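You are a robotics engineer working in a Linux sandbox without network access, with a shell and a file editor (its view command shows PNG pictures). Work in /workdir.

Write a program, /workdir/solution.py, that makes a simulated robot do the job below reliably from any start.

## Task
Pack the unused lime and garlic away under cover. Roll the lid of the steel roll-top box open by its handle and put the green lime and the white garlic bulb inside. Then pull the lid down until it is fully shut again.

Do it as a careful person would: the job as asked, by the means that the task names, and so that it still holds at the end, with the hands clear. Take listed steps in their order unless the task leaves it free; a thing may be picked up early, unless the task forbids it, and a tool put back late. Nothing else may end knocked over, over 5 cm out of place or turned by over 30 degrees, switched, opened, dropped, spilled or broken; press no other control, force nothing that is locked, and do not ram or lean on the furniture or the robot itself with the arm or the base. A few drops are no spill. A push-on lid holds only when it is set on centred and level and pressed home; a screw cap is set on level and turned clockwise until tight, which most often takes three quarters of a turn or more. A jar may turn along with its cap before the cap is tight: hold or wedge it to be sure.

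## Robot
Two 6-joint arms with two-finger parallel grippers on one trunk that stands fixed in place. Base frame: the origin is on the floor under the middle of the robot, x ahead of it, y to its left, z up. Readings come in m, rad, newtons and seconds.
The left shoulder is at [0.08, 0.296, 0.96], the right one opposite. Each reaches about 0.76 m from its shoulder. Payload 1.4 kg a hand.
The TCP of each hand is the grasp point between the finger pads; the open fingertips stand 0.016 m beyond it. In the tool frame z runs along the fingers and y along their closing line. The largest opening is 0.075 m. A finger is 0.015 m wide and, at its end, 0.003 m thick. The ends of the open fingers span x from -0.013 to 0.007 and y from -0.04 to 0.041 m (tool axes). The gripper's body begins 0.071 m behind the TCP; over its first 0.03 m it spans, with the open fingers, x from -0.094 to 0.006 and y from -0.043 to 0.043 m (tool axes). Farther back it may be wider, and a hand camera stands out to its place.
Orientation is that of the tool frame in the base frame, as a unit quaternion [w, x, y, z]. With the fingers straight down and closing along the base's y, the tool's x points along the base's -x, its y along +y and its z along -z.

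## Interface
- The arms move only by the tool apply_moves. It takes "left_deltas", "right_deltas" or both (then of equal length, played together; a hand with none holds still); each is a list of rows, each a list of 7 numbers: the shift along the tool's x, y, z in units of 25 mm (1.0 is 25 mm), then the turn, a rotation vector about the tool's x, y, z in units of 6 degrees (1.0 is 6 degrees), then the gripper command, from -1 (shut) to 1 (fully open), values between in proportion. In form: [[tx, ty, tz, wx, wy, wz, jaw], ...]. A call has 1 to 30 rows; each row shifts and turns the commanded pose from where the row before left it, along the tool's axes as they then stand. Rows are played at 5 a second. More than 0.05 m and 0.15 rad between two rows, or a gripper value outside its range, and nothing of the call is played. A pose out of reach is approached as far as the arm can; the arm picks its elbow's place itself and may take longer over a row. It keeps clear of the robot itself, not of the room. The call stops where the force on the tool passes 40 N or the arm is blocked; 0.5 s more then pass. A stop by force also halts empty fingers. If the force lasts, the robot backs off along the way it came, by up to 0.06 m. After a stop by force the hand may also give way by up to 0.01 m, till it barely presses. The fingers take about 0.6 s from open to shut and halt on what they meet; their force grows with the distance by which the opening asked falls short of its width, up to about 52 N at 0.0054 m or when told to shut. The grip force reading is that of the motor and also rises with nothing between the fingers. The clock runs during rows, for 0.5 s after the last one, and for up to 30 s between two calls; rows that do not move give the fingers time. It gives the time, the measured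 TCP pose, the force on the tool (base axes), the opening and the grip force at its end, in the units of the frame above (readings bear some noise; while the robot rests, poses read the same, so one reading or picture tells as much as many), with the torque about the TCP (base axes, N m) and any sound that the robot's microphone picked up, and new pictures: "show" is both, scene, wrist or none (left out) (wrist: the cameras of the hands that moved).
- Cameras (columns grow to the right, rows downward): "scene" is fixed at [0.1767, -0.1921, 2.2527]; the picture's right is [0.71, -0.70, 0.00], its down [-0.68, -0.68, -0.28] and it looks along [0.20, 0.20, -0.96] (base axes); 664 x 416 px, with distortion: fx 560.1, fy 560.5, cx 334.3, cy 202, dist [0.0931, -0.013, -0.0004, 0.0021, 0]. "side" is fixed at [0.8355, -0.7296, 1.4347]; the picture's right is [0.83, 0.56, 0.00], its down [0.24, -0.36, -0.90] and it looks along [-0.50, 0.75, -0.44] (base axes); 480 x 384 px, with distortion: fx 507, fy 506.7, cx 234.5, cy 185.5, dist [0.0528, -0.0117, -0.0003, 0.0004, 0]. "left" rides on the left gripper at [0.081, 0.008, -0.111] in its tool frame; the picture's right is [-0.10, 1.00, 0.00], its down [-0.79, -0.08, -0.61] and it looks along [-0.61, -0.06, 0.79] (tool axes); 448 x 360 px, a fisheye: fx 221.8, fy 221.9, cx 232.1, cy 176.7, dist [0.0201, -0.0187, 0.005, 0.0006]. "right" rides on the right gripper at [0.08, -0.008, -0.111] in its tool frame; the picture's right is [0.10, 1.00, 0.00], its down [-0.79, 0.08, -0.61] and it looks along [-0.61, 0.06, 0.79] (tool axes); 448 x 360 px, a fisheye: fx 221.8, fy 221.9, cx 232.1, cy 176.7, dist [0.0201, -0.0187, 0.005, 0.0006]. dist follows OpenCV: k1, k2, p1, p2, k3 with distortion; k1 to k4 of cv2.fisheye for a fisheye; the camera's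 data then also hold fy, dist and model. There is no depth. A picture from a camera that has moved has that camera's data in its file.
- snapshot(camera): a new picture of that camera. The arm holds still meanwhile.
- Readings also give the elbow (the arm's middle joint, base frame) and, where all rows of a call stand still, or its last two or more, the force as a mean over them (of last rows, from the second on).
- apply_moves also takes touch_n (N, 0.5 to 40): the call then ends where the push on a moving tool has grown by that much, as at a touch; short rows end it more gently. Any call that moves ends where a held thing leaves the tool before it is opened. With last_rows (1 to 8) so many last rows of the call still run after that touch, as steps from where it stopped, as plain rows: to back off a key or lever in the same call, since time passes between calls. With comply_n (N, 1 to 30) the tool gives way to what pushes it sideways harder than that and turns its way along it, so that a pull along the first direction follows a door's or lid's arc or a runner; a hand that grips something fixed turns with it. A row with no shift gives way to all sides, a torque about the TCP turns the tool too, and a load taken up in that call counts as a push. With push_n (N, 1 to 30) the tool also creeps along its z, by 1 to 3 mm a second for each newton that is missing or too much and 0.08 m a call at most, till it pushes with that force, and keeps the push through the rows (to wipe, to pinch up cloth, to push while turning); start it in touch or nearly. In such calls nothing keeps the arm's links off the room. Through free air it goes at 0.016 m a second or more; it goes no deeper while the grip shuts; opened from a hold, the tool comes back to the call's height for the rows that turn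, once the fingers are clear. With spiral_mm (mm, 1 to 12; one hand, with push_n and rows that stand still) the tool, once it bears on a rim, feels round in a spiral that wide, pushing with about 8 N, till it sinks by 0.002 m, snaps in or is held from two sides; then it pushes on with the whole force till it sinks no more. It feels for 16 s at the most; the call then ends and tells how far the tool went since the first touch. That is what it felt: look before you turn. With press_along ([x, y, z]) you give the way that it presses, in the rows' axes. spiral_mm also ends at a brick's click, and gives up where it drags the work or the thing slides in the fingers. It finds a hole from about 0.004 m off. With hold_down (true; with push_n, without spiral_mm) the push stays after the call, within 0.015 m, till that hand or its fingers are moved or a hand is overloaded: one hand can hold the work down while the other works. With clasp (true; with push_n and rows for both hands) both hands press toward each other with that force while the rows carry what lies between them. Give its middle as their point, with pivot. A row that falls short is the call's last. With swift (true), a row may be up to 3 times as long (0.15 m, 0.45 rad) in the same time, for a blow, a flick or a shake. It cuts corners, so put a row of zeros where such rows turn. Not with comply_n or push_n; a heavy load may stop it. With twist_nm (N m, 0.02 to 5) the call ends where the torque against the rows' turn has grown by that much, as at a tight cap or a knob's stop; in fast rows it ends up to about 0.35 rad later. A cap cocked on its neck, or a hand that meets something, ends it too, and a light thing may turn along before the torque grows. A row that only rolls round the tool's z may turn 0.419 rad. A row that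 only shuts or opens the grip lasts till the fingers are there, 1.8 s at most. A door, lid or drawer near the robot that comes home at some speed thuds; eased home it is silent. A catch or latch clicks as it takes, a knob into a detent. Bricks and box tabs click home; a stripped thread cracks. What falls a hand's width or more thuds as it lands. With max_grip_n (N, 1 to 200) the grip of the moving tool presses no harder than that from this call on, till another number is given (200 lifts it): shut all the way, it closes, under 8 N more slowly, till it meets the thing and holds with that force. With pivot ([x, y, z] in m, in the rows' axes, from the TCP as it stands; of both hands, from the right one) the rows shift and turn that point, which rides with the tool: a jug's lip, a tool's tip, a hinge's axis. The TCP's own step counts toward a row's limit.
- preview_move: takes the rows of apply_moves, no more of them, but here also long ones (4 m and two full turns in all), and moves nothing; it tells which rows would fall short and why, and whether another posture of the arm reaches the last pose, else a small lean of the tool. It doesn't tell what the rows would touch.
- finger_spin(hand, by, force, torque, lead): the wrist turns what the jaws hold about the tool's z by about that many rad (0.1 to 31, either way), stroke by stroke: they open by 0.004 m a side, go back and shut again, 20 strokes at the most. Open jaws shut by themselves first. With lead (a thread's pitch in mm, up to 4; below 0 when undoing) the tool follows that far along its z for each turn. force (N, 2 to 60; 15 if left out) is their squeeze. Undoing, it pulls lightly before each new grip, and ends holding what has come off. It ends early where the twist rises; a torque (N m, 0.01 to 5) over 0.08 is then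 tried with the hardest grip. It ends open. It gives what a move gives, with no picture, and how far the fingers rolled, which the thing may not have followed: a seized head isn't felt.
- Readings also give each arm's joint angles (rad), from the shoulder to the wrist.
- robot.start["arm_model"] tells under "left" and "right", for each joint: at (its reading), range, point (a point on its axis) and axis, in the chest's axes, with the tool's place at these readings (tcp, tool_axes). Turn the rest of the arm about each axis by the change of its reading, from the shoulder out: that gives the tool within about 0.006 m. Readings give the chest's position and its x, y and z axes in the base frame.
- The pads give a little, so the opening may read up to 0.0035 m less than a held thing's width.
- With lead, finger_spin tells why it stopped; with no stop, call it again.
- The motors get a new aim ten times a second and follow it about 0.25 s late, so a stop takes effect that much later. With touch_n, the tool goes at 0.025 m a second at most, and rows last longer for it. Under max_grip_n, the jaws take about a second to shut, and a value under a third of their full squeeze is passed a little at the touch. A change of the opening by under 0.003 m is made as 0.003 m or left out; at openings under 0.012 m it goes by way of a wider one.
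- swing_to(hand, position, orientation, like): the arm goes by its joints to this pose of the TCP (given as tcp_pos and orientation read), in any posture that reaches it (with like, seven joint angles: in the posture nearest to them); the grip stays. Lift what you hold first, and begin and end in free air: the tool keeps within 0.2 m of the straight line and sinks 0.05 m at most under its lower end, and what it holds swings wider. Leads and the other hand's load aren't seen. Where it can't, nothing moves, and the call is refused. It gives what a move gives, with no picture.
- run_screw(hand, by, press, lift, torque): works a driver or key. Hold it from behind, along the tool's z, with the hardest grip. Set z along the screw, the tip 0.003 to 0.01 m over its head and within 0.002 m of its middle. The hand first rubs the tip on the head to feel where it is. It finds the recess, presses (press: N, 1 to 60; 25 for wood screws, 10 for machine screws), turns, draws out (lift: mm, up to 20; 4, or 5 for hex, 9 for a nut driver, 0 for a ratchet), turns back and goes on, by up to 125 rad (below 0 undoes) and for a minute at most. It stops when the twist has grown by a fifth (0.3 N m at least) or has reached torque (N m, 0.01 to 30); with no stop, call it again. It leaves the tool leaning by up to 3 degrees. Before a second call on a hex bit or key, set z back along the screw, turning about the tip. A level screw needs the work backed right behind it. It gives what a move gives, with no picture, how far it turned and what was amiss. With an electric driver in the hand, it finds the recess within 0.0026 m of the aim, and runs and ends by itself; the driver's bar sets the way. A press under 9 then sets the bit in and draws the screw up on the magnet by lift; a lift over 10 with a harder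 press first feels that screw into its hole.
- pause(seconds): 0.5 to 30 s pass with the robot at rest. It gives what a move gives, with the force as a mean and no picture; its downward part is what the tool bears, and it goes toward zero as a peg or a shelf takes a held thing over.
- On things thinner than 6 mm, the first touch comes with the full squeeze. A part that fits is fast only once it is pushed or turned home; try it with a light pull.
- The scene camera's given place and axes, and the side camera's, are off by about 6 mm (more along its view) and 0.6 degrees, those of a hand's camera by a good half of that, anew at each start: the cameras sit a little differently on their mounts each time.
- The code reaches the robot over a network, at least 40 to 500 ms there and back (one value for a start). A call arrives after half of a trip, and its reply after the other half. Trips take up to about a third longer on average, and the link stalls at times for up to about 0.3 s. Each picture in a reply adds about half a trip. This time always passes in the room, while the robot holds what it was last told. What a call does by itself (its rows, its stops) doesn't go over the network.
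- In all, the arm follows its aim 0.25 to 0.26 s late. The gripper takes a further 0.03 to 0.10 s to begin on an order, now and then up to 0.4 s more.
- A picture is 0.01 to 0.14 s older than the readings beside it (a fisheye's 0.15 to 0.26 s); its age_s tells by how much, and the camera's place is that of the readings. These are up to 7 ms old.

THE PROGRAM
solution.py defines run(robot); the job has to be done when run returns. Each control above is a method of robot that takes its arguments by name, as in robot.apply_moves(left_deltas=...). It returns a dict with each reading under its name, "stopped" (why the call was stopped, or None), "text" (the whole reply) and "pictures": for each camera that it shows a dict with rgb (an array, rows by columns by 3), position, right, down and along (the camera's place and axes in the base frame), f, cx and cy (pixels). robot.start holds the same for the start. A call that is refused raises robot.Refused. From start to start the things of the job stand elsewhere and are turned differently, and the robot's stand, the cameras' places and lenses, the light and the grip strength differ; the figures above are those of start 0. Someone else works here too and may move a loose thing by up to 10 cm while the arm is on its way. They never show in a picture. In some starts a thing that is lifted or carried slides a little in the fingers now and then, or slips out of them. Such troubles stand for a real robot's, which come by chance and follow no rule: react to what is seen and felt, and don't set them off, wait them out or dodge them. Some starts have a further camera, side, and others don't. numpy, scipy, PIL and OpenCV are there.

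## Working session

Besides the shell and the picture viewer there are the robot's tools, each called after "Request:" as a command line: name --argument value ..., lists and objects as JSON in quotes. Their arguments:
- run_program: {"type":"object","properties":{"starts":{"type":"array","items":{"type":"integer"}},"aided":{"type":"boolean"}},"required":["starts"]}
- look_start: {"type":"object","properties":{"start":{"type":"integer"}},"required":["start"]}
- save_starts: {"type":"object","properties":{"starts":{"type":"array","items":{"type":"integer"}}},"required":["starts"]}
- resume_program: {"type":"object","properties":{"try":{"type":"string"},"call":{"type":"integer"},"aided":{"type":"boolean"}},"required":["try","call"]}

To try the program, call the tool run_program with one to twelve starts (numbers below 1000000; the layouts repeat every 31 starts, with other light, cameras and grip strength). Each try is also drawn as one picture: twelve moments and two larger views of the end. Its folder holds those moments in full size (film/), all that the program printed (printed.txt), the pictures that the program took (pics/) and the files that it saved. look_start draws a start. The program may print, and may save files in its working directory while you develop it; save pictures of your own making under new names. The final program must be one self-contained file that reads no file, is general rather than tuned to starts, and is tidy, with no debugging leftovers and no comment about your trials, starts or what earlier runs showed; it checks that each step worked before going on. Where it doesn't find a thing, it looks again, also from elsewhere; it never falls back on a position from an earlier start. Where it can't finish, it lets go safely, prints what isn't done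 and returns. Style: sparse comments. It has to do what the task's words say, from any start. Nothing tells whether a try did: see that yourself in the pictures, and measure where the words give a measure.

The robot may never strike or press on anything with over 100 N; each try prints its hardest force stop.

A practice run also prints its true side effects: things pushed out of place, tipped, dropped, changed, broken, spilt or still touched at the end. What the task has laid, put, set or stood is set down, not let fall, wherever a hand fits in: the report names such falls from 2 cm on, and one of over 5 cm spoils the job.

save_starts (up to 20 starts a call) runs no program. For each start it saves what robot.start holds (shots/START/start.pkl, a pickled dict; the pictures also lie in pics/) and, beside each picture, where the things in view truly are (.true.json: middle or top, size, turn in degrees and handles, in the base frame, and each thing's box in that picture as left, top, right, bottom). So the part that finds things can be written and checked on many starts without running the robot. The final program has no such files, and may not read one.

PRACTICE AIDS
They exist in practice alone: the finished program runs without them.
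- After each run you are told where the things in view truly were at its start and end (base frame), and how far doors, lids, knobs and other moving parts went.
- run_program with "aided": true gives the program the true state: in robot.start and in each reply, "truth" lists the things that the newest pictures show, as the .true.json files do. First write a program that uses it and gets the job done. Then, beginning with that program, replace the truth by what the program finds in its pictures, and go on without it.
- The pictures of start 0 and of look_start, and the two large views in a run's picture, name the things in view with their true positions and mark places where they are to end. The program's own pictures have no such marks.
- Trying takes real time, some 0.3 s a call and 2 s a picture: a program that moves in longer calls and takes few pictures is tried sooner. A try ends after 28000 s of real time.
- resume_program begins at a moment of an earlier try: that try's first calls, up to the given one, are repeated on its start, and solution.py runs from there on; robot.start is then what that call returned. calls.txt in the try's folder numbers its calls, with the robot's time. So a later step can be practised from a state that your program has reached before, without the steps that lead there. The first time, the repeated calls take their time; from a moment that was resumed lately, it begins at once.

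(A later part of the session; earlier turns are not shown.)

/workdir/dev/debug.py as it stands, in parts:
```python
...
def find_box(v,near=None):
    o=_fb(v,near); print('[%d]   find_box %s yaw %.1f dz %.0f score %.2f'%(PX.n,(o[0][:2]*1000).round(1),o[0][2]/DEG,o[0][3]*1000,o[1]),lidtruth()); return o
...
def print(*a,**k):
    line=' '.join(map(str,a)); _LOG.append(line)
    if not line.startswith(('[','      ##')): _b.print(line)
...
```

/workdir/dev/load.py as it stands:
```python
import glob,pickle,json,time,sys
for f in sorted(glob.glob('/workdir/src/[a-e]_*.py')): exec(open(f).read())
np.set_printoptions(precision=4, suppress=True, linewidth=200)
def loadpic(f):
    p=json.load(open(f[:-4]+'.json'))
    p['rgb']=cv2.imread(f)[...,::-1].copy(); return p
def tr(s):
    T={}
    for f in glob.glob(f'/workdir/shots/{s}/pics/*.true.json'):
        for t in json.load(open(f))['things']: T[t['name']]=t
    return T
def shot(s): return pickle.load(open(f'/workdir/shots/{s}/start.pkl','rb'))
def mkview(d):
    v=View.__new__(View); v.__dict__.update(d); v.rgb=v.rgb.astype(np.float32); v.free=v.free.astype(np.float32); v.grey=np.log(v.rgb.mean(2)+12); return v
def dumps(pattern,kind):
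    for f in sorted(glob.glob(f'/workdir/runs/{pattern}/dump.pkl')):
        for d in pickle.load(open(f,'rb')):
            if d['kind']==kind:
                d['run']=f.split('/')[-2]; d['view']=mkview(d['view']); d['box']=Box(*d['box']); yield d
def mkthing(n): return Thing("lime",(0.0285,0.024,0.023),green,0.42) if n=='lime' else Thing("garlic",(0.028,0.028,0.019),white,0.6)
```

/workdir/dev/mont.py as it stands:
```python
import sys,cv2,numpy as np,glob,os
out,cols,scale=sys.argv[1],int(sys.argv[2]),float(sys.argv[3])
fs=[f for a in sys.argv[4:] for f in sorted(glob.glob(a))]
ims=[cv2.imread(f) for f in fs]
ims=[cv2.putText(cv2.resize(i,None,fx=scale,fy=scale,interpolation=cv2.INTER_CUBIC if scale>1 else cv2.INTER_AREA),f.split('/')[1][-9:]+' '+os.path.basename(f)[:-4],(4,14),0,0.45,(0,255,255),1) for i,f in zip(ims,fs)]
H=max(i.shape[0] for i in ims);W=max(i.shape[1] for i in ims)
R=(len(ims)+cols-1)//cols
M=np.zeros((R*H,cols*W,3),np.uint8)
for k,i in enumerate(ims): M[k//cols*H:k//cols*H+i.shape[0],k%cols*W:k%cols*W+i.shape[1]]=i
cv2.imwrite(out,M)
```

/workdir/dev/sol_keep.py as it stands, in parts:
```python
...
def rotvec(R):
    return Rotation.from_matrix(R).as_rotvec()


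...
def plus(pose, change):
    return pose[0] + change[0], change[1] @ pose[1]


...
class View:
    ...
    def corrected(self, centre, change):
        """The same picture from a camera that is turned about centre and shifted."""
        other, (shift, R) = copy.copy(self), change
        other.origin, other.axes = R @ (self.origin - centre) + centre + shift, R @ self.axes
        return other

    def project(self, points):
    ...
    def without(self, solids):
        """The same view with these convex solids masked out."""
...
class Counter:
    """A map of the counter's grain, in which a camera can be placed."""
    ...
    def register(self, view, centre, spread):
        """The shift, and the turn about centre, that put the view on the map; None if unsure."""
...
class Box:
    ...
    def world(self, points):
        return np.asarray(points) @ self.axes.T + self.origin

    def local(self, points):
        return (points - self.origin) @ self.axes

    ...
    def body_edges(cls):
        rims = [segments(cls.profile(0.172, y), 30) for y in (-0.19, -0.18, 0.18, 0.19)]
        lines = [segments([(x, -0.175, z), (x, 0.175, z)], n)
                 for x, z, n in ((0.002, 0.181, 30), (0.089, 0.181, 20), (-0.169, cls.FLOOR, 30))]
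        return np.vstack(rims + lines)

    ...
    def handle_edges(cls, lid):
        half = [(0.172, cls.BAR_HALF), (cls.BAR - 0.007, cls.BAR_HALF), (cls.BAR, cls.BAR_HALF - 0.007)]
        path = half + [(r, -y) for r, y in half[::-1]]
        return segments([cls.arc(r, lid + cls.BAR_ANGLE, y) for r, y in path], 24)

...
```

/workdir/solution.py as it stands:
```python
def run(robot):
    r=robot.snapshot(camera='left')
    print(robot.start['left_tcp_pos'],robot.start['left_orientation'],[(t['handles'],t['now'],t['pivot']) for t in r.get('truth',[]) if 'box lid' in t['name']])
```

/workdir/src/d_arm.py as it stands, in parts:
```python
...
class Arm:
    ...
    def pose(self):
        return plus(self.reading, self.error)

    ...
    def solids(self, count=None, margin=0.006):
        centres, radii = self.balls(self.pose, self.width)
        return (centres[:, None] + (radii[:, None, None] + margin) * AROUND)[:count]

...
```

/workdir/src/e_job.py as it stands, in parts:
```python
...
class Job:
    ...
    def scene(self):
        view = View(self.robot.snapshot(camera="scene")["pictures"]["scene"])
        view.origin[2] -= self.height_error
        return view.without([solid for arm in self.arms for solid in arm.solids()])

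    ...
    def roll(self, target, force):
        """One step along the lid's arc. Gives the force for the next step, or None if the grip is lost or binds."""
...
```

Request:
resume_program --try "014_start54" --call 15 --aided true

```text
start 54: the program ran to its end; ended at 33 s after 1 calls; force stops 0; side effects: bread bin lid is still touched; picture: runs/016_start54/film.png
truly, at the start (base frame, m): steel roll-top box lid middle [0.565, 0.045, 1.026], turned to -0.0 degrees (shut 0.0, open 78.0); lime middle [0.382, 0.189, 0.933], turned 162.0 degrees; garlic bulb middle [0.428, -0.048, 0.936], turned -81.0 degrees; prep bowl middle [0.475, -0.27, 0.944], turned 90.0 degrees; teaspoon middle [0.595, -0.25, 0.917], turned 94.0 degrees; chopping board leaf middle [0.468, -0.569, 0.919], turned to -0.0 degrees (shut 180.0, open 0.0); top utensil unit drawer middle [0.591, -0.448, 0.779], slid to 0.0 (shut 0.0, open 0.47); left pantry cupboard door middle [0.395, 0.373, 0.51], turned to 0.0 degrees (shut 0.0, open 108.0); kitchen roll middle [0.65, 0.47, 1.025], turned 90.0 degrees; second utensil unit drawer middle [0.591, -0.448, 0.635], slid to 0.0 (shut 0.0, open 0.47)
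truly, at the end (base frame, m): steel roll-top box lid middle [0.565, 0.045, 1.026], turned to -0.0 degrees (shut 0.0, open 78.0); lime middle [0.382, 0.189, 0.933], turned 162.0 degrees; garlic bulb middle [0.428, -0.048, 0.936], turned -81.0 degrees; steel roll-top box middle [0.631, 0.045, 1.002], turned -90.0 degrees; chopping board leaf middle [0.468, -0.569, 0.919], turned to -0.0 degrees (shut 180.0, open 0.0); prep bowl middle [0.475, -0.27, 0.944], turned 90.0 degrees; teaspoon middle [0.595, -0.25, 0.917], turned 94.0 degrees; pomegranate middle [0.815, 0.233, 0.955], turned 160.0 degrees; folding chopping board middle [0.644, -0.567, 0.919], turned 90.0 degrees; top utensil unit drawer middle [0.591, -0.448, 0.779], slid to 0.0 (shut 0.0, open 0.47); kitchen roll middle [0.65, 0.47, 1.025], turned 90.0 degrees
truly, parts that move: steel roll-top box lid turns from 0 (shut) to 78 (open) degrees: -0 at the start, -0 to -0 on the way, -0 at the end; chopping board leaf turns from 180 (shut) to 0 (open) degrees: -0 at the start, -0 to -0 on the way, -0 at the end; top utensil unit drawer slides from 0 (shut) to 470 (open) mm: 0 at the start, 0 to 0 on the way, 0 at the end; left pantry cupboard door turns from 0 (shut) to 108 (open) degrees: 0 at the start, 0 to 0 on the way, 0 at the end; second utensil unit drawer slides from 0 (shut) to 470 (open) mm: 0 at the start, 0 to 0 on the way, 0 at the end
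[0.4632, 0.0731, 0.969] [0.29, 0.623, 0.682, 0.252] [([[0.474, 0.045, 0.963]], -0.0, [0.675, 0.045, 0.92])]
```

```bash
cd /workdir && grep -n -A12 "pick False\|carry False\|search" runs/010_start40/log.txt | cut -c1-130 | head -20; grep -B8 "pick False" runs/010_start40/log.txt | cut -c1-130; cat > dev/t12.py <<'E'
exec(open('dev/load.py').read())
f=sorted(glob.glob('runs/014_start54/pics/*scene.png'))
sc=View(loadpic(f[1])); pose,s=find_box(sc); print(f[1],pose,s); sc.origin[2]-=pose[3]
box=Box(pose); C=Counter(sc.without(box.solids()))
ims=[]
for run,lid,p,q in (('016',0,[0.4632, 0.0731, 0.969],[0.29, 0.623, 0.682, 0.252]),('015',48,[0.561, 0.0748, 1.1054],[0.317, 0.609, 0.67, 0.283])):
    w=View(loadpic(sorted(glob.glob(f'runs/{run}_start54/pics/*left.png'))[-1]))
    p=np.array(p); R=Rotation.from_quat(np.roll(q,-1)).as_matrix()
    err=(np.array([0.006,-0.029,-0.004]),rot(np.radians([4.9,-0.4,-3.3])))
    w=w.corrected(p,err); p,R=plus((p,R),err)
    print('before: bar in tool',(box.bar(lid*DEG,0)-p)@R)
    ch=C.register(w.without(box.solids()),p,(0.02,0.08)); print(ch and (ch[0],np.degrees(rotvec(ch[1]))))
    if ch: w=w.corrected(p,ch); p,R=plus((p,R),ch)
    print('tcp local',box.local(p),'bar in tool',(box.bar(lid*DEG,0)-p)@R)
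    im=cv2.resize(w.rgb.astype(np.uint8)[...,::-1],None,fx=2.2,fy=2.2,interpolation=cv2.INTER_CUBIC)
    for e in np.vstack([box.world(Box.handle_edges(lid*DEG)),box.world(Box.body_edges())]):
        u=(w.project(e).mean(0)+0.5)*2.2; cv2.circle(im,tuple(u.astype(int)),2,(0,255,0),-1)
    for z in (0.016,0,-0.016,-0.032):
        u=(w.project(p+R@np.array([0.005,0,z]))+0.5)*2.2; cv2.circle(im,tuple(u.astype(int)),3,(0,0,255),-1)
    ims.append(im)
cv2.imwrite('/tmp/m.png',np.hstack(ims))
E
python dev/t12.py
```

```text
89:[97 174s] search garlic
90-[98 174s]   find garlic scene reach None -> [849, 325, 932] yaw 149 score 0.58 
91-[100 181s]   locate left True n [347, 291, 263] err [-24, 17, 2] rot [-1.4  4.   1.4]
92-[101 186s]   find garlic wrist reach None -> [594, -119, 942] yaw 26 score 0.63 
93-[103 191s]   locate right True n [304, 249, 230] err [-12, 1, -5] rot [-3.9  1.7  6.3]
94-[104 197s]   find garlic wrist reach None -> [518, -265, 932] yaw 14 score 0.63 
95-[106 200s]   locate left True n [354, 258, 243] err [-23, 11, 3] rot [-3.7  2.5  1.2]
96-[107 203s]   find garlic wrist reach None -> [586, -124, 942] yaw -37 score 0.95 
97-[109]   find_box [670.  -50.5] yaw -0.7 dz 0 score 0.41 
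98-[111 213s]   settle True [580, -64, 1138] off [0, 1, -2] rot [ 0.1  0.1 -0.3] lag [-3, -1, 1]
99-[114 217s]   settle True [589, -64, 1134] off [2, 1, -4] rot [-0.4  0.3  0.1] lag [3, 0, -3]
100-[116 219s]   settle True [621, -65, 1120] off [1, 2, 1] rot [-0.1 -0.1 -0. ] lag [-2, 0, 6]
101-[117 223s]   grip w 0.0062 force 40.4 at [623, -63, 1121]
runs/014_start54/pics/007_scene.png [0.6715 0.0295 0.     0.0097] 0.5222688628955695
before: bar in tool [-0.0146 -0.0007  0.0025]
(array([-0.0003,  0.0013,  0.001 ]), array([-0.7378, -0.4433,  0.0337]))
tcp local [-0.2026  0.0159  0.056 ] bar in tool [-0.0159 -0.0014  0.0035]
before: bar in tool [-0.0163 -0.0015  0.0035]
(array([-0.0007, -0.0009,  0.0027]), array([0.2536, 0.3785, 0.3147]))
tcp local [-0.1052  0.0154  0.1941] bar in tool [-0.0155 -0.0031  0.0056]
```

View /tmp/m.png

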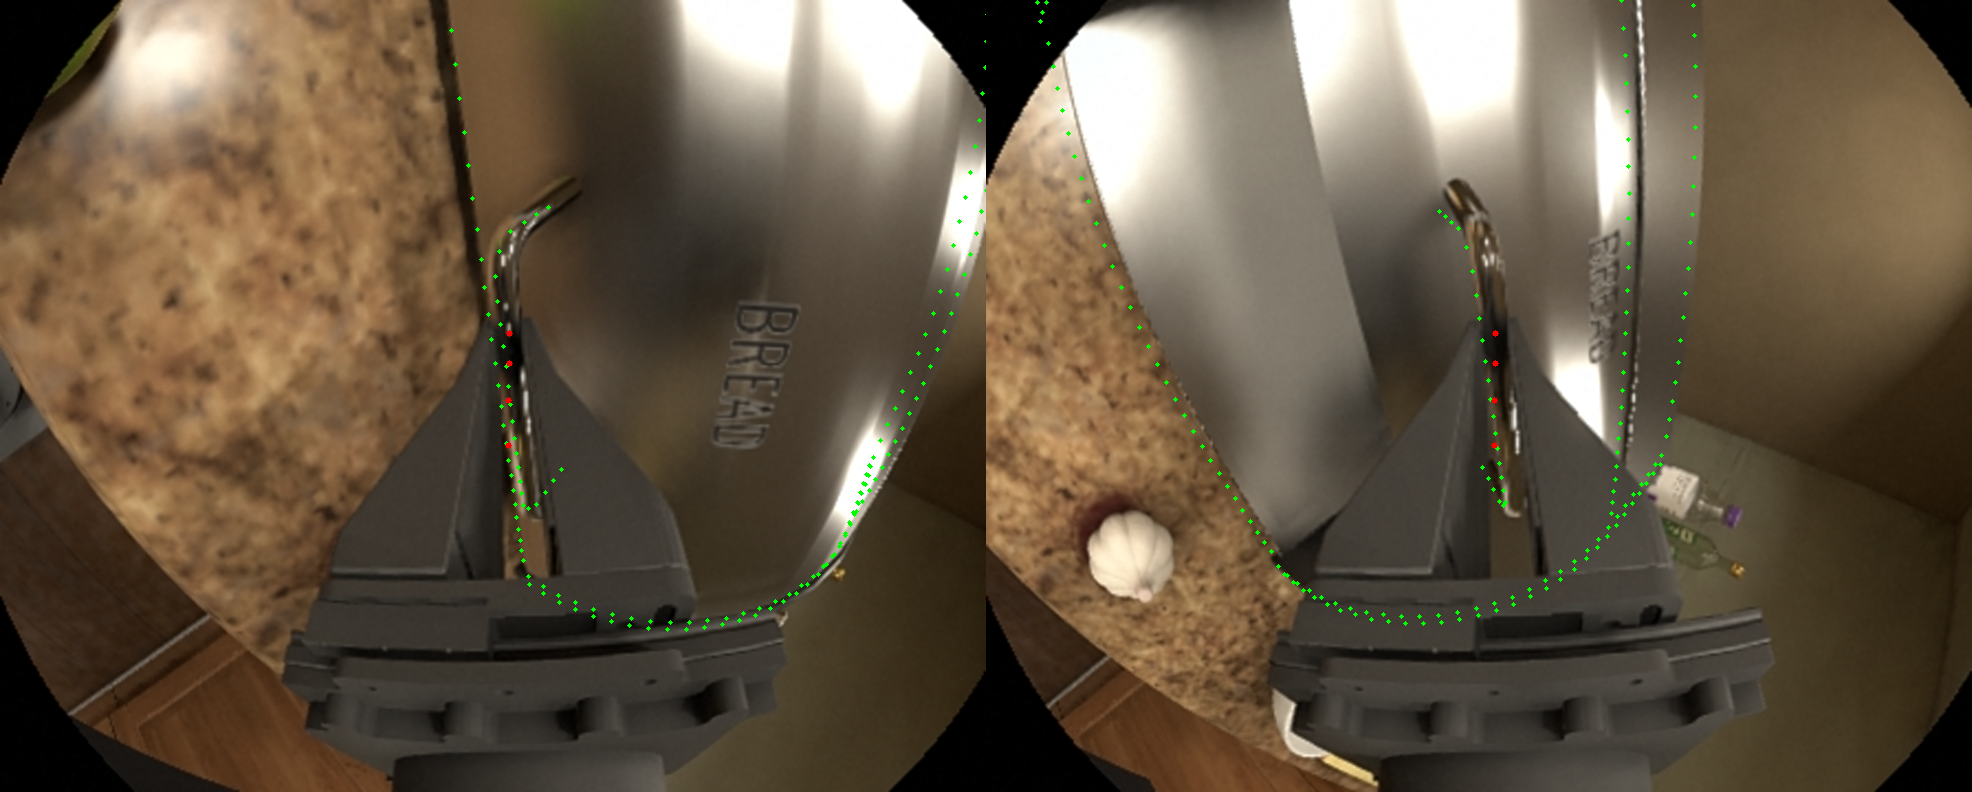

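Request:
resume_program --try "014_start54" --call 26 --aided true

```text
start 54: the program ran to its end; ended at 53 s after 1 calls; force stops 0; side effects: none; picture: runs/017_start54/film.png
truly, at the start (base frame, m): steel roll-top box lid middle [0.565, 0.045, 1.026], turned to -0.0 degrees (shut 0.0, open 78.0); lime middle [0.382, 0.189, 0.933], turned 162.0 degrees; garlic bulb middle [0.428, -0.048, 0.936], turned -81.0 degrees; prep bowl middle [0.475, -0.27, 0.944], turned 90.0 degrees; teaspoon middle [0.595, -0.25, 0.917], turned 94.0 degrees; chopping board leaf middle [0.468, -0.569, 0.919], turned to -0.0 degrees (shut 180.0, open 0.0); top utensil unit drawer middle [0.591, -0.448, 0.779], slid to 0.0 (shut 0.0, open 0.47); left pantry cupboard door middle [0.395, 0.373, 0.51], turned to 0.0 degrees (shut 0.0, open 108.0); kitchen roll middle [0.65, 0.47, 1.025], turned 90.0 degrees; second utensil unit drawer middle [0.591, -0.448, 0.635], slid to 0.0 (shut 0.0, open 0.47)
truly, at the end (base frame, m): steel roll-top box lid middle [0.696, 0.045, 1.072], turned to 54.0 degrees (shut 0.0, open 78.0); lime middle [0.382, 0.189, 0.933], turned 162.0 degrees; bread bin top [0.64, 0.045, 0.92], turned -90.0 degrees; garlic bulb middle [0.428, -0.048, 0.936], turned -81.0 degrees; steel roll-top box middle [0.631, 0.045, 1.002], turned -90.0 degrees; chopping board leaf middle [0.468, -0.569, 0.919], turned to -0.0 degrees (shut 180.0, open 0.0); prep bowl middle [0.475, -0.27, 0.944], turned 90.0 degrees; pomegranate middle [0.815, 0.233, 0.955], turned 160.0 degrees; teaspoon middle [0.595, -0.25, 0.917], turned 94.0 degrees; pomegranate middle [0.9, 0.193, 0.954], turned 90.0 degrees; kitchen roll middle [0.65, 0.47, 1.025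], turned 90.0 degrees; folding chopping board middle [0.644, -0.567, 0.919], turned 90.0 degrees; top utensil unit drawer middle [0.591, -0.448, 0.779], slid to 0.0 (shut 0.0, open 0.47)
truly, parts that move: steel roll-top box lid turns from 0 (shut) to 78 (open) degrees: -0 at the start, -0 to 54 on the way, 54 at the end; chopping board leaf turns from 180 (shut) to 0 (open) degrees: -0 at the start, -0 to -0 on the way, -0 at the end; top utensil unit drawer slides from 0 (shut) to 470 (open) mm: 0 at the start, 0 to 0 on the way, 0 at the end; left pantry cupboard door turns from 0 (shut) to 108 (open) degrees: 0 at the start, 0 to 0 on the way, 0 at the end; second utensil unit drawer slides from 0 (shut) to 470 (open) mm: 0 at the start, 0 to 0 on the way, 0 at the end
[0.5848, 0.0708, 1.1278] [0.371, 0.58, 0.653, 0.317] [([[0.592, 0.045, 1.108]], 54.0, [0.675, 0.045, 0.92])]
```

```bash
cd /workdir && python dev/mont.py /tmp/m.png 2 2 $(ls runs/015_start54/pics/*left.png | tail -1) $(ls runs/017_start54/pics/*left.png | tail -1)
```

```text
(no output)
```

View /tmp/m.png

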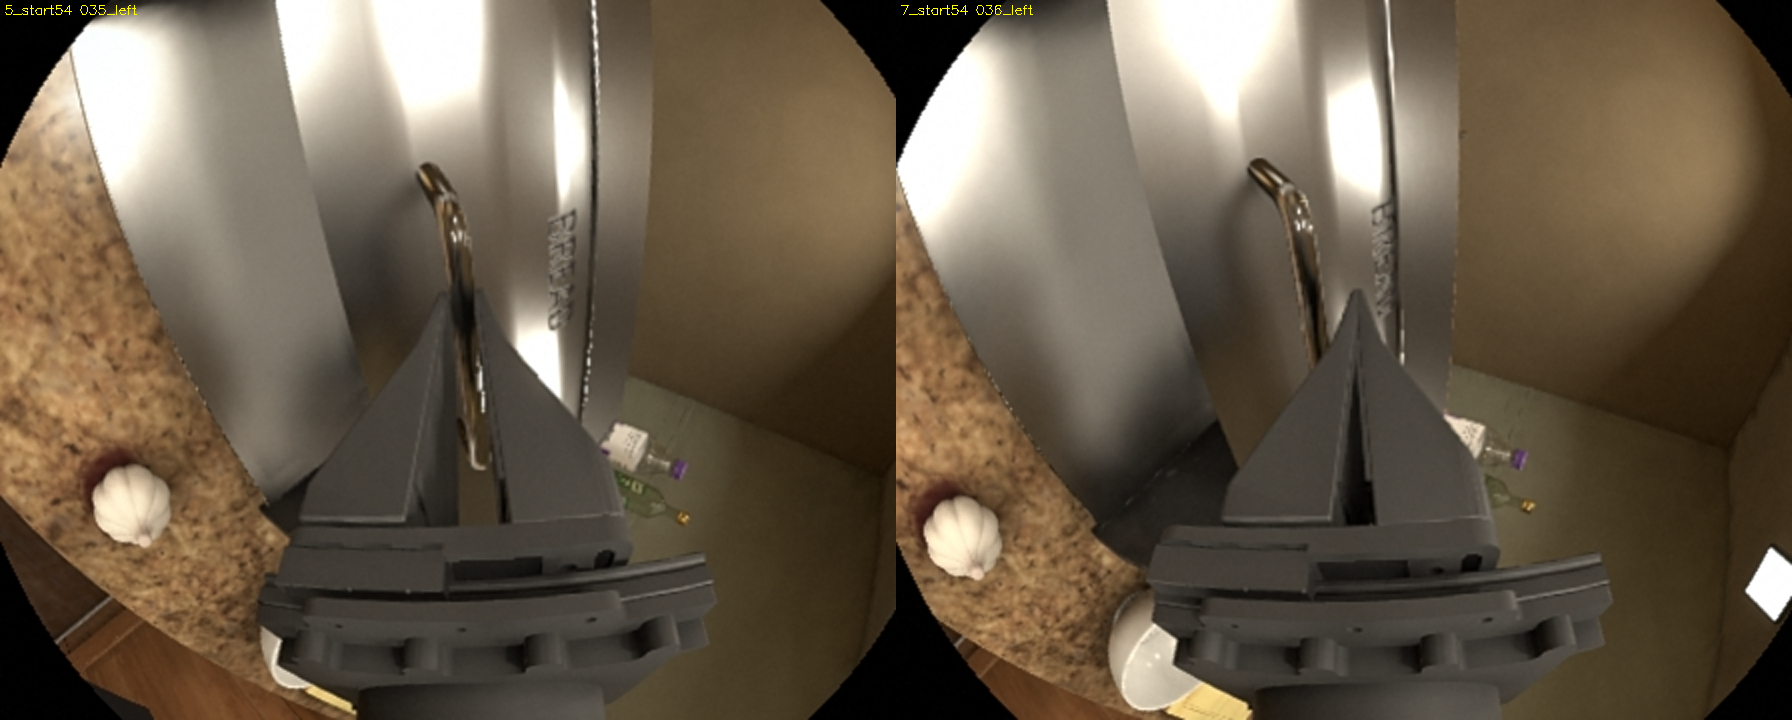

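```bash
cd /workdir; ls; wc -l src/*.py; cat dev/build.sh; cat src/a_base.py
```

```text
__pycache__
dev
pics
runs
shots
solution.py
src
src_bak1
start0
  256 src/a_base.py
  137 src/b_box.py
  108 src/c_things.py
  189 src/d_arm.py
  430 src/e_job.py
 1120 total
cd /workdir; cat src/[a-e]_*.py > solution.py; [ "$1" = final ] || cat dev/debug.py >> solution.py; python -m py_compile solution.py && wc -l solution.py
"""Roll the steel box open, put the lime and the garlic inside, and pull the lid shut.

All planning is done in the frame of the scene picture. Each hand finds itself in
that frame by matching the counter's grain, which removes the error of its readings.
"""
import contextlib
import copy

import cv2
import numpy as np
from scipy.optimize import least_squares
from scipy.spatial.transform import Rotation

X, Y, Z = np.eye(3)
DEG = np.pi / 180
COUNTER = 0.91
AREA = (0.2, 1.0, -0.6, 0.6)
CELL = 0.002
MAX_OPENING = 0.075
GRIP_HEIGHT = 0.022


class Unfinished(Exception):
    pass


def norm(v):
    return np.linalg.norm(v, axis=-1)


def unit(v):
    return v / norm(v)[..., None]


def rot(v):
    return Rotation.from_rotvec(v).as_matrix()


def rotvec(R):
    return Rotation.from_matrix(R).as_rotvec()


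def turn(axis, angle):
    return rot(np.multiply.outer(np.ravel(angle), axis)).reshape(*np.shape(angle), 3, 3)


def pointing(heading, pitch, roll=0.0):
    """Tool axes for fingers that point along a heading, pitched below the level."""
    return turn(Z, heading) @ turn(Y, np.pi / 2 + pitch) @ turn(Z, roll)


def lattice(*axes):
    return np.stack(np.meshgrid(*axes, indexing="ij"), -1).reshape(-1, len(axes))


AROUND = unit(np.delete(lattice(*[(-1, 0, 1)] * 3), 13, 0))


def climb(score, start, step, halvings):
    moves = lattice(*[(0, -1, 1)] * len(step))
    best, step = np.array(start, float), np.array(step, float)
    for _ in range(40):
        tries = best + moves * step
        values = score(tries)
        best = tries[values.argmax()]
        if values.argmax() == 0:
            step, halvings = step / 2, halvings - 1
            if not halvings:
                break
    return best, values.max()


def through(*poses, step=0.012, angle=0.06):
    """Poses on the straight ways from one pose to the next, without the first."""
    path = []
    for (p, R), (goal, axes) in zip(poses, poses[1:]):
        spin = rotvec(R.T @ axes)
        n = max(1, int(np.ceil(max(norm(goal - p) / step, norm(spin) / angle))))
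        path += [(p + s * (goal - p), R @ rot(s * spin)) for s in np.arange(1, n + 1) / n]
    return path


def stacked(poses):
    return tuple(np.array(part) for part in zip(*poses))


def backed(pose, back, up=0.0):
    return pose[0] - back * pose[1][..., 2] + up * Z, pose[1]


def plus(pose, change):
    return pose[0] + change[0], change[1] @ pose[1]


def minus(pose, change):
    return pose[0] - change[0], change[1].T @ pose[1]


# Pictures

def blur(image, sigma):
    return cv2.GaussianBlur(image, (0, 0), sigma)


def ramp(v, low, high):
    return np.clip((v - low) / (high - low), 0, 1)


def sample(image, uv):
    flat = np.clip(uv, -1e4, 1e4).astype(np.float32).reshape(-1, 2)
    n = len(flat)
    flat = np.vstack([flat, np.zeros((-n % 1024, 2), np.float32)]).reshape(-1, 1024, 2)
    out = cv2.remap(image, flat, None, cv2.INTER_LINEAR, borderMode=cv2.BORDER_REPLICATE)
    return out.reshape(-1, *image.shape[2:])[:n].reshape(*uv.shape[:-1], *image.shape[2:])


def plane(z):
    xs, ys = np.arange(*AREA[:2], CELL), np.arange(*AREA[2:], CELL)
    return np.stack(np.broadcast_arrays(xs[:, None], ys[None], z), -1)


class View:
    def __init__(self, pic):
        self.rgb = np.asarray(pic["rgb"], np.float32)
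        self.origin = np.array(pic["position"], float)
        self.axes = rot(rotvec(np.array([pic["right"], pic["down"], pic["along"]]).T))
        self.focal = np.array([pic["f"], pic.get("fy", pic["f"])], float)
        self.centre = np.array([pic["cx"], pic["cy"]], float)
        self.dist = np.r_[pic.get("dist", []), np.zeros(5)]
        self.fisheye = pic.get("model") == "fisheye"
        self.grey = np.log(self.rgb.mean(2) + 12)
        self.free = np.zeros(self.grey.shape, np.float32)
        self.free[2:-2, 2:-2] = 1
        if self.fisheye:
            pixels = np.dstack(np.indices(self.grey.shape)[::-1])
            self.free[norm((pixels - self.centre) / self.focal) > 1.0] = 0

    def corrected(self, centre, change):
        """The same picture from a camera that is turned about centre and shifted."""
        other, (shift, R) = copy.copy(self), change
        other.origin, other.axes = R @ (self.origin - centre) + centre + shift, R @ self.axes
        return other

    def project(self, points):
        x, y, z = np.moveaxis((points - self.origin) @ self.axes, -1, 0)
        k = self.dist
        if self.fisheye:
            r = np.hypot(x, y) + 1e-9
            a = np.arctan2(r, z)
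            b = np.minimum(a * a, 2.0)
            s = a * (1 + b * (k[0] + b * (k[1] + b * (k[2] + b * k[3])))) / r
            u, v = x * s, y * s
        else:
            x, y = x / np.maximum(z, 1e-3), y / np.maximum(z, 1e-3)
            r = np.minimum(x * x + y * y, 1.5)
            s = 1 + r * (k[0] + r * (k[1] + r * k[4]))
            u = x * s + 2 * k[2] * x * y + k[3] * (r + 2 * x * x)
            v = y * s + k[2] * (r + 2 * y * y) + 2 * k[3] * x * y
        return np.stack([u, v], -1) * self.focal + self.centre

    def without(self, solids):
        """The same view with these convex solids masked out."""
        other = copy.copy(self)
        other.free = self.free.copy()
        for corners in solids:
            uv = np.clip(self.project(corners), -3000, 3000).round().astype(np.int32)
            cv2.fillConvexPoly(other.free, cv2.convexHull(uv), 0)
        return other

    def edge_field(self, sigma):
        smooth = blur(self.grey, 0.7)
        g = (cv2.Scharr(smooth, -1, 1, 0) + 1j * cv2.Scharr(smooth, -1, 0, 1)) / 32
        field = self.free * g * g / (np.abs(g) ** 2 + 0.07 ** 2)
        return blur(np.dstack([field.real, field.imag]).astype(np.float32), sigma)

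    def edge_support(self, field, edges):
        """How well the picture's edges run along short segments, -1 to 1 for each."""
        uv = self.project(edges)
        mid = uv.mean(-2)
        du, dv = np.moveaxis(uv[..., 1, :] - uv[..., 0, :], -1, 0)
        f = sample(field, mid)
        along = (f[..., 0] * (dv * dv - du * du) - 2 * f[..., 1] * du * dv) / (du * du + dv * dv + 1e-9)
        return along * sample(self.free, mid)


class Counter:
    """A map of the counter's grain, in which a camera can be placed."""
    PATCH = 11

    def __init__(self, scene):
        self.points = plane(COUNTER)
        self.valid, self.map = self.grain(scene, 0.3)

    def grain(self, view, sigma):
        uv = view.project(self.points)
        valid = (sample(view.free, uv) > 0.9) & (unit(self.points - view.origin)[..., 2] < -0.27)
        values, weight = sample(blur(view.grey, sigma), uv), valid.astype(np.float32)

        def smooth(v, s):
            return blur(v * weight, s) / (blur(weight, s) + 1e-4)

        band = smooth(values, 0.9) - smooth(values, 4.0)
        return valid, weight * np.clip(band / np.sqrt(smooth(band * band, 6.0) + 0.015 ** 2), -2, 2)

    def matches(self, view, reach):
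        valid, seen = self.grain(view, 0.8)
        n, edge = self.PATCH, self.PATCH + reach
        whole = cv2.blur((valid & self.valid).astype(np.float32), (2 * n + 1,) * 2) > 0.8
        cells = np.argwhere(whole[edge:-edge:6, edge:-edge:6]) * 6 + edge
        cells = cells[np.argsort(norm(self.points[tuple(cells.T)] - view.origin))[:500]]
        pairs = []
        for i, j in cells:
            score = cv2.matchTemplate(self.map[i - edge:i + edge + 1, j - edge:j + edge + 1],
                                      seen[i - n:i + n + 1, j - n:j + n + 1], cv2.TM_CCOEFF_NORMED)
            a, b = np.unravel_index(score.argmax(), score.shape)
            if score[a, b] < 0.45 or not (0 < a < 2 * reach and 0 < b < 2 * reach):
                continue
            s = score[a - 1:a + 2, b - 1:b + 2]
            slope = np.array([s[2, 1] - s[0, 1], s[1, 2] - s[1, 0]]) / 2
            twist = (s[0, 2] + s[2, 0] - s[0, 0] - s[2, 2]) / 4
            bend = np.array([[2 * s[1, 1] - s[0, 1] - s[2, 1], twist], [twist, 2 * s[1, 1] - s[1, 0] - s[1, 2]]])
            low, high = np.linalg.eigvalsh(bend)
            if low > max(0.2 * high, 1e-3):
                shift = np.array([a, b]) - reach + np.linalg.solve(bend, slope)
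                pairs.append([self.points[i, j], self.points[i, j] + np.r_[shift * CELL, 0]])
        return np.reshape(pairs, (-1, 2, 3)).transpose(1, 0, 2)

    def register(self, view, centre, spread):
        """The shift, and the turn about centre, that put the view on the map; None if unsure."""
        x = np.zeros(6)
        for reach, tol in ((22, 0.004), (8, 0.002), (4, 0.0015)):
            R = rot(x[3:])
            guess = view.corrected(centre, (x[:3], R))
            seen, places = self.matches(guess, reach)
            if len(seen) < 10:
                return None
            rays = (seen - guess.origin) @ R

            def miss(x):
                spin = rot(x[3:])
                origin, d = spin @ (view.origin - centre) + centre + x[:3], rays @ spin.T
                return (origin + d * ((COUNTER - origin[2]) / d[:, 2:]) - places)[:, :2]

            def cost(x, good):
                return np.r_[miss(x)[good].ravel() / tol, x / np.repeat(spread, 3)]

            shift = places - seen
            agree = norm(shift[:, None] - shift) < 0.004 + 0.12 * np.minimum(norm(seen[:, None] - seen), 0.08)
            good = agree[agree.sum(1).argmax()]
            for _ in range(3):
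                x = least_squares(cost, x, args=(good,), loss="soft_l1", x_scale=np.repeat(spread, 3)).x
                good = norm(miss(x)) < 1.5 * tol
        sure = good.sum() >= max(18, 0.5 * len(good)) and norm(x[:3]) < 0.06 and norm(x[3:]) < 12 * DEG
        return (x[:3], rot(x[3:])) if sure else None
```

```bash
cd /workdir; cat src/b_box.py
```

```text
# The box

def segments(path, n):
    path = np.array(path, float)
    along = np.r_[0, np.cumsum(norm(np.diff(path, axis=0)))]
    s = (np.arange(n) + 0.5) / n * along[-1]
    return np.stack([np.stack([np.interp(s + d, along, c) for c in path.T], -1) for d in (-0.001, 0.001)], 1)


def meet(*distances):
    """Signed distance to the overlap of regions that meet at right angles."""
    d = np.stack(np.broadcast_arrays(*distances), -1)
    return norm(np.maximum(d, 0)) + np.minimum(d.max(-1), 0)


class Box:
    """Its frame lies on the counter under the lid's axis: x to the back, y along the axis."""
    RADIUS, BACK, HALF, FLOOR = 0.175, 0.087, 0.19, 0.01
    BAR, BAR_ANGLE, BAR_HALF = 0.2055, 12 * DEG, 0.055
    OPEN = 78 * DEG
    SURE = 0.3

    def __init__(self, pose, lid=0.0):
        self.pose, self.lid = np.array(pose[:3]), lid
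        self.yaw, self.origin, self.axes = pose[2], np.r_[pose[:2], COUNTER], turn(Z, pose[2])

    def world(self, points):
        return np.asarray(points) @ self.axes.T + self.origin

    def local(self, points):
        return (points - self.origin) @ self.axes

    @classmethod
    def arc(cls, radius, angle, y=0.0):
        return np.stack(np.broadcast_arrays(-radius * np.cos(angle), y, cls.FLOOR + radius * np.sin(angle)), -1)

    @classmethod
    def profile(cls, radius, y):
        return np.vstack([cls.arc(radius, np.linspace(0, np.pi / 2, 13), y), (cls.BACK, y, cls.FLOOR + radius)])

    @classmethod
    def body_edges(cls):
        rims = [segments(cls.profile(0.172, y), 30) for y in (-0.19, -0.18, 0.18, 0.19)]
        lines = [segments([(x, -0.175, z), (x, 0.175, z)], n)
                 for x, z, n in ((0.002, 0.181, 30), (0.089, 0.181, 20), (-0.169, cls.FLOOR, 30))]
        return np.vstack(rims + lines)

    @classmethod
    def handle_edges(cls, lid):
        half = [(0.172, cls.BAR_HALF), (cls.BAR - 0.007, cls.BAR_HALF), (cls.BAR, cls.BAR_HALF - 0.007)]
        path = half + [(r, -y) for r, y in half[::-1]]
        return segments([cls.arc(r, lid + cls.BAR_ANGLE, y) for r, y in path], 24)

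    def bar(self, lid, y):
        return self.world(self.arc(self.BAR, lid + self.BAR_ANGLE, y))

    def lid_for(self, bar):
        x, _, z = self.local(bar)
        return np.arctan2(z - self.FLOOR, -x) - self.BAR_ANGLE

    def corners(self):
        return self.world(lattice((-self.RADIUS, self.BACK), (-self.HALF, self.HALF), [0]))

    def solids(self):
        def section(y):
            return np.vstack([self.profile(self.RADIUS + 0.004, y), (self.BACK, y, 0), (-self.RADIUS - 0.004, y, 0)])

        ys = np.linspace(-self.HALF - 0.004, self.HALF + 0.004, 13)
        return [self.world(np.vstack([section(a), section(b)])) for a, b in zip(ys, ys[1:])]

    def on_floor(self, points):
        x, y, _ = np.moveaxis(self.local(points), -1, 0)
        return (x > -0.171) & (x < self.BACK) & (np.abs(y) < self.HALF)

    def grip_points(self, points):
        """Where things that lie at these places are gripped, on the counter or on the floor."""
        return points * (1, 1, 0) + np.multiply.outer(COUNTER + GRIP_HEIGHT + self.FLOOR * self.on_floor(points), Z)

    def distance(self, points, handle=True):
        """Distance to the walls, the top and the lid; the floor counts as ground."""
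        x, y, z = np.moveaxis(self.local(points), -1, 0)
        y, z = np.abs(y), z - self.FLOOR

        def to_rod(radius, angle):
            return np.hypot(x + radius * np.cos(angle), z - radius * np.sin(angle))

        outline = np.where(x < 0, np.hypot(x, np.maximum(z, 0)) - self.RADIUS, meet(x - self.BACK, z - self.RADIUS))
        angle = np.clip(np.arctan2(np.maximum(z, 0), -x), self.lid, self.lid + np.pi / 2)
        parts = [meet(outline, np.abs(y - self.HALF + 0.005) - 0.005),
                 meet(to_rod(0.169, angle) - 0.002, y - self.HALF),
                 meet(np.abs(z - 0.172) - 0.003, -x, x - self.BACK, y - self.HALF),
                 meet(np.abs(x - self.BACK) - 0.003, z - self.RADIUS, y - self.HALF)]
        if handle:
            parts.append(meet(to_rod(self.BAR - 0.008, self.lid + self.BAR_ANGLE) - 0.012, y - self.BAR_HALF - 0.004))
        return np.min(parts, 0)


def box_scorer(view, edges, sigma):
    """Scores box poses given as x, y, yaw and height."""
    field = view.edge_field(sigma)

    def score(poses):
        points = edges.reshape(-1, 3) @ turn(Z, poses[:, 2]).transpose(0, 2, 1)
        points += (poses[:, [0, 1, 3]] + COUNTER * Z)[:, None]
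        return view.edge_support(field, points.reshape(len(poses), -1, 2, 3)).mean(-1)

    return score


def find_box(view, near=None):
    """Pose (x, y, yaw, height error) and score of the best match, anywhere or near a known pose."""
    edges = Box.body_edges()
    if near is None:
        poses = lattice(np.arange(0.42, 0.95, 0.012), np.arange(-0.36, 0.36, 0.012), np.arange(-36, 37, 4) * DEG, [0])
        edges, seeds, rise = np.vstack([edges, Box.handle_edges(0.0)]), 12, 0.012
    else:
        span = np.arange(-12, 13) * 0.01
        poses = lattice(span, span, np.arange(-20, 21, 4) * DEG, [0]) + np.r_[near, 0]
        seeds, rise = 5, 0.0
    coarse = box_scorer(view, edges[::4], 3.0)
    medium, fine = box_scorer(view, edges[::2], 1.8), box_scorer(view, edges, 0.8)
    values = np.concatenate([coarse(part) for part in np.array_split(poses, 20)])
    starts = [] if near is None else [np.r_[near, 0]]
    for _ in range(seeds):
        seed = poses[values.argmax()]
        values[np.abs((poses - seed) * (1, 1, 0.2, 0)).max(1) < 0.02] = -1
        starts.append(climb(medium, seed, (0.004, 0.004, 0.02, rise), 2)[0])
    return max((climb(fine, s, (0.002, 0.002, 0.01, rise / 2), 4) for s in starts), key=lambda found: found[1])


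def lid_support(view, box, angles):
    edges = box.world(np.array([Box.handle_edges(a) for a in angles]))
    support = view.edge_support(view.edge_field(4.0 if view.fisheye else 0.8), edges)
    posts = np.r_[:5, -5:0]
    return 0.5 * support.mean(1) + 0.5 * support[:, posts].mean(1)
```

```bash
cd /workdir; cat src/d_arm.py
```

```text
# The arms

class Chain:
    """An arm's kinematics in the angles yaw, lift, elbow, wrist pitch, wrist yaw and roll."""

    def __init__(self, model, chest):
        points, axes = np.array(model["point"]) + chest, np.array(model["axis"])
        wrist = points[6] + axes[6] * ((points[5] - points[6]) @ axes[6])
        tcp, tool = np.array(model["tcp"]) + chest, rot(rotvec(np.array(model["tool_axes"]).T))
        self.base = np.r_[points[0, :2], points[1, 2]]
        self.links = norm(np.diff([self.base, points[1], points[3], points[4], wrist], axis=0))
        self.offset = (tcp - wrist) @ tool
        moving = [0, 1, 3, 4, 5, 6]
        self.limits = np.array(model["range"])[moving]
        self.limits[1:5] += (self.solve(tcp, tool) - np.array(model["at"])[moving])[1:5, None]
        self.limits[2, 0] = 0.15

    def solve(self, p, R):
        stub, upper, fore, link = self.links
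        w = p - R @ self.offset - self.base
        yaw = np.arctan2(w[..., 1], w[..., 0])
        M = turn(Z, -yaw) @ R
        pitch = np.arctan2(M[..., 0, 2], M[..., 2, 2]) % (2 * np.pi)
        r, h = norm(w[..., :2]) - stub - link * np.sin(pitch), w[..., 2] - link * np.cos(pitch)
        elbow = np.arccos(np.clip((r * r + h * h - upper ** 2 - fore ** 2) / (2 * upper * fore), -1, 1))
        lift = np.arctan2(r, h) - np.arctan2(fore * np.sin(elbow), upper + fore * np.cos(elbow))
        return np.stack([yaw, lift, elbow, pitch - lift - elbow, np.arcsin(np.clip(-M[..., 1, 2], -1, 1)),
                         np.arctan2(M[..., 1, 0], M[..., 1, 1])], -1)

    def slack(self, q):
        return np.minimum(q - self.limits[:, 0], self.limits[:, 1] - q).min(-1)

    def forward(self, q):
        """The tool's pose, the joints from shoulder to wrist, and the wrist yaw's axis."""
        R = turn(Z, q[..., 0])
        joints = [self.base + self.links[0] * R[..., 0]]
        for i in (1, 2, 3):
            R = R @ turn(Y, q[..., i])
            joints.append(joints[-1] + self.links[i] * R[..., 2])
        tool = R @ turn(X, q[..., 4]) @ turn(Z, q[..., 5])
        return (joints[-1] + tool @ self.offset, tool), joints, R[..., 0]

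    def torques(self, q, force):
        (p, R), joints, yaw_axis = self.forward(q)
        across = turn(Z, q[0])[:, 1]
        axes = [Z, across, across, across, yaw_axis, R[:, 2]]
        return np.cross(axes, p - np.array([self.base, *joints, joints[-1]])) @ force


class Arm:
    """Poses are (position, axes) in the scene's frame, except for reading and command."""
    STIFFNESS = np.array([80, 80, 80, 10, 10, 10])
    FOLDED, LOOKOUT = np.array([-0.45, 1.7, 1.25]), np.array([-0.3, 1.35, 1.55])
    TIP_BALLS, GRIPPER_BALLS = 4, 16

    def __init__(self, robot, side):
        self.robot, self.side, self.sign = robot, side, 1 if side == "left" else -1
        self.chain = Chain(robot.start["arm_model"][side], np.array(robot.start["chest position"]))
        self.reply = robot.start
        self.command, self.opening = self.reading, min(self.width, MAX_OPENING)
        self.error = self.lag = np.zeros(3), np.eye(3)

    @property
    def reading(self):
        quaternion = np.roll(self.reply[self.side + "_orientation"], -1)
        return np.array(self.reply[self.side + "_tcp_pos"]), Rotation.from_quat(quaternion).as_matrix()

    @property
    def width(self):
        return self.reply[self.side + "_width"]

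    @property
    def torque(self):
        return np.array(self.reply[self.side + "_torque"])

    @property
    def pose(self):
        return plus(self.reading, self.error)

    @property
    def goal(self):
        return plus(plus(self.command, self.lag), self.error)

    @property
    def rest(self):
        return self.pose_at(np.r_[0.7 * self.sign, self.FOLDED, 0, 0])

    def angles(self, pose):
        return self.chain.solve(*minus(pose, self.error))

    def pose_at(self, q):
        return plus(self.chain.forward(q)[0], self.error)

    def sweep(self, corners):
        """Poses on the way through these joint angles."""
        legs = [np.linspace(a, b, 2 + int(np.abs(b - a).max() / 0.06))[1:] for a, b in zip(corners, corners[1:])]
        return list(zip(*self.pose_at(np.vstack(legs))))

    def balls(self, pose, opening):
        """Centres and radii of spheres that cover fingers, hand, camera, wrist and arm."""
        h = opening / 2
        half = [(-0.003, h + 0.001, 0.008, 0.009), (-0.008, h + 0.003, -0.012, 0.012), (-0.015, h + 0.007, -0.035, 0.017)]
        half += [(x, h + 0.012, -0.062, 0.017) for x in (-0.01, -0.043, -0.077)]
        half += [(x, 0.022, -0.085, 0.028) for x in (-0.02, -0.068)]
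        hand = [(x, way * y, z, r) for x, y, z, r in half for way in (1, -1)]
        hand = np.array(hand + [(-0.043, 0, -0.125, 0.032), (0.03, 0, -0.123, 0.015), (0.09, 0, -0.121, 0.02)])
        _, (shoulder, elbow, bend, wrist), yaw_axis = self.chain.forward(self.angles(pose))
        limbs = [wrist, wrist + 0.062 * yaw_axis, *np.linspace(bend, elbow, 6), *np.linspace(elbow, shoulder, 5)[1:]]
        centres = [pose[0][..., None, :] + hand[:, :3] @ np.swapaxes(pose[1], -1, -2), np.stack(limbs, -2) + self.error[0]]
        return np.concatenate(centres, -2), np.r_[hand[:, 3], 0.032, np.full(len(limbs) - 1, 0.04)]

    def solids(self, count=None, margin=0.006):
        centres, radii = self.balls(self.pose, self.width)
        return (centres[:, None] + (radii[:, None, None] + margin) * AROUND)[:count]

    def play(self, commands, still=2, **options):
        """Send commanded poses as rows. False if the robot stopped short."""
        path = [self.command, *through(self.command, *commands, step=0.03, angle=0.12)]
        path += path[-1:] * still
        jaw = 2 * self.opening / MAX_OPENING - 1
        rows = [np.r_[(goal - p) @ R / 0.025, rotvec(R.T @ axes) / (6 * DEG), jaw].round(7).tolist()
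                for (p, R), (goal, axes) in zip(path, path[1:])]
        for i in range(0, len(rows), 30):
            self.reply = self.robot.apply_moves(**{self.side + "_deltas": rows[i:i + 30]}, **options)
            self.command = path[min(i + 30, len(rows))]
            if self.reply["stopped"]:
                self.command, self.lag = self.reading, (np.zeros(3), np.eye(3))
                return False
        return True

    def follow(self, poses):
        return self.play([minus(minus(pose, self.error), self.lag) for pose in poses])

    def move(self, *poses, step=0.012):
        return self.follow(through(self.goal, *poses, step=step))

    def trim(self):
        """Take the way that the tool trails its command into account from here on."""
        (p, R), (aim, axes) = self.reading, self.command
        self.lag = p - aim, R @ axes.T

    def settle(self, pose, tolerance=0.004):
        """Go to a pose in free air and make up for what the soft joints leave over."""
        for _ in range(3):
            if not self.move(pose):
                return False
            if norm(self.pose[0] - pose[0]) > 0.03:
                return False
            self.trim()
            if norm(self.pose[0] - pose[0]) < tolerance:
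                break
        return True

    def push(self, pose, force, step):
        """Aim past a pose by as much as the soft joints need to give this force there."""
        q = self.angles(pose)
        aim = self.chain.forward(q + self.chain.torques(q, force) / self.STIFFNESS)[0]
        self.lag = np.zeros(3), np.eye(3)
        return self.play(through(self.command, aim, step=step))

    def unload(self):
        self.lag = np.zeros(3), np.eye(3)
        self.play([self.reading])

    def grip(self, force):
        self.opening = 0.0
        self.play([], still=8, max_grip_n=force)

    def holds(self, least, most):
        return self.opening == 0 and least < self.width < most

    def release(self, opening):
        self.opening = opening
        self.play([], still=5)

    def look(self):
        view = View(self.robot.snapshot(camera=self.side)["pictures"][self.side])
        return view.corrected(self.reading[0], self.error).without(self.solids(self.GRIPPER_BALLS, 0.0))

    def locate(self, counter, clutter):
        """Look, correct the hand's pose by the counter's grain where that matches, and give the view."""
        view, centre = self.look(), self.pose[0]
        change = counter.register(view.without(clutter), centre, (0.02, 0.08))
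        if change is None:
            return view
        self.error = plus(self.error, change)
        return view.corrected(centre, change)
```

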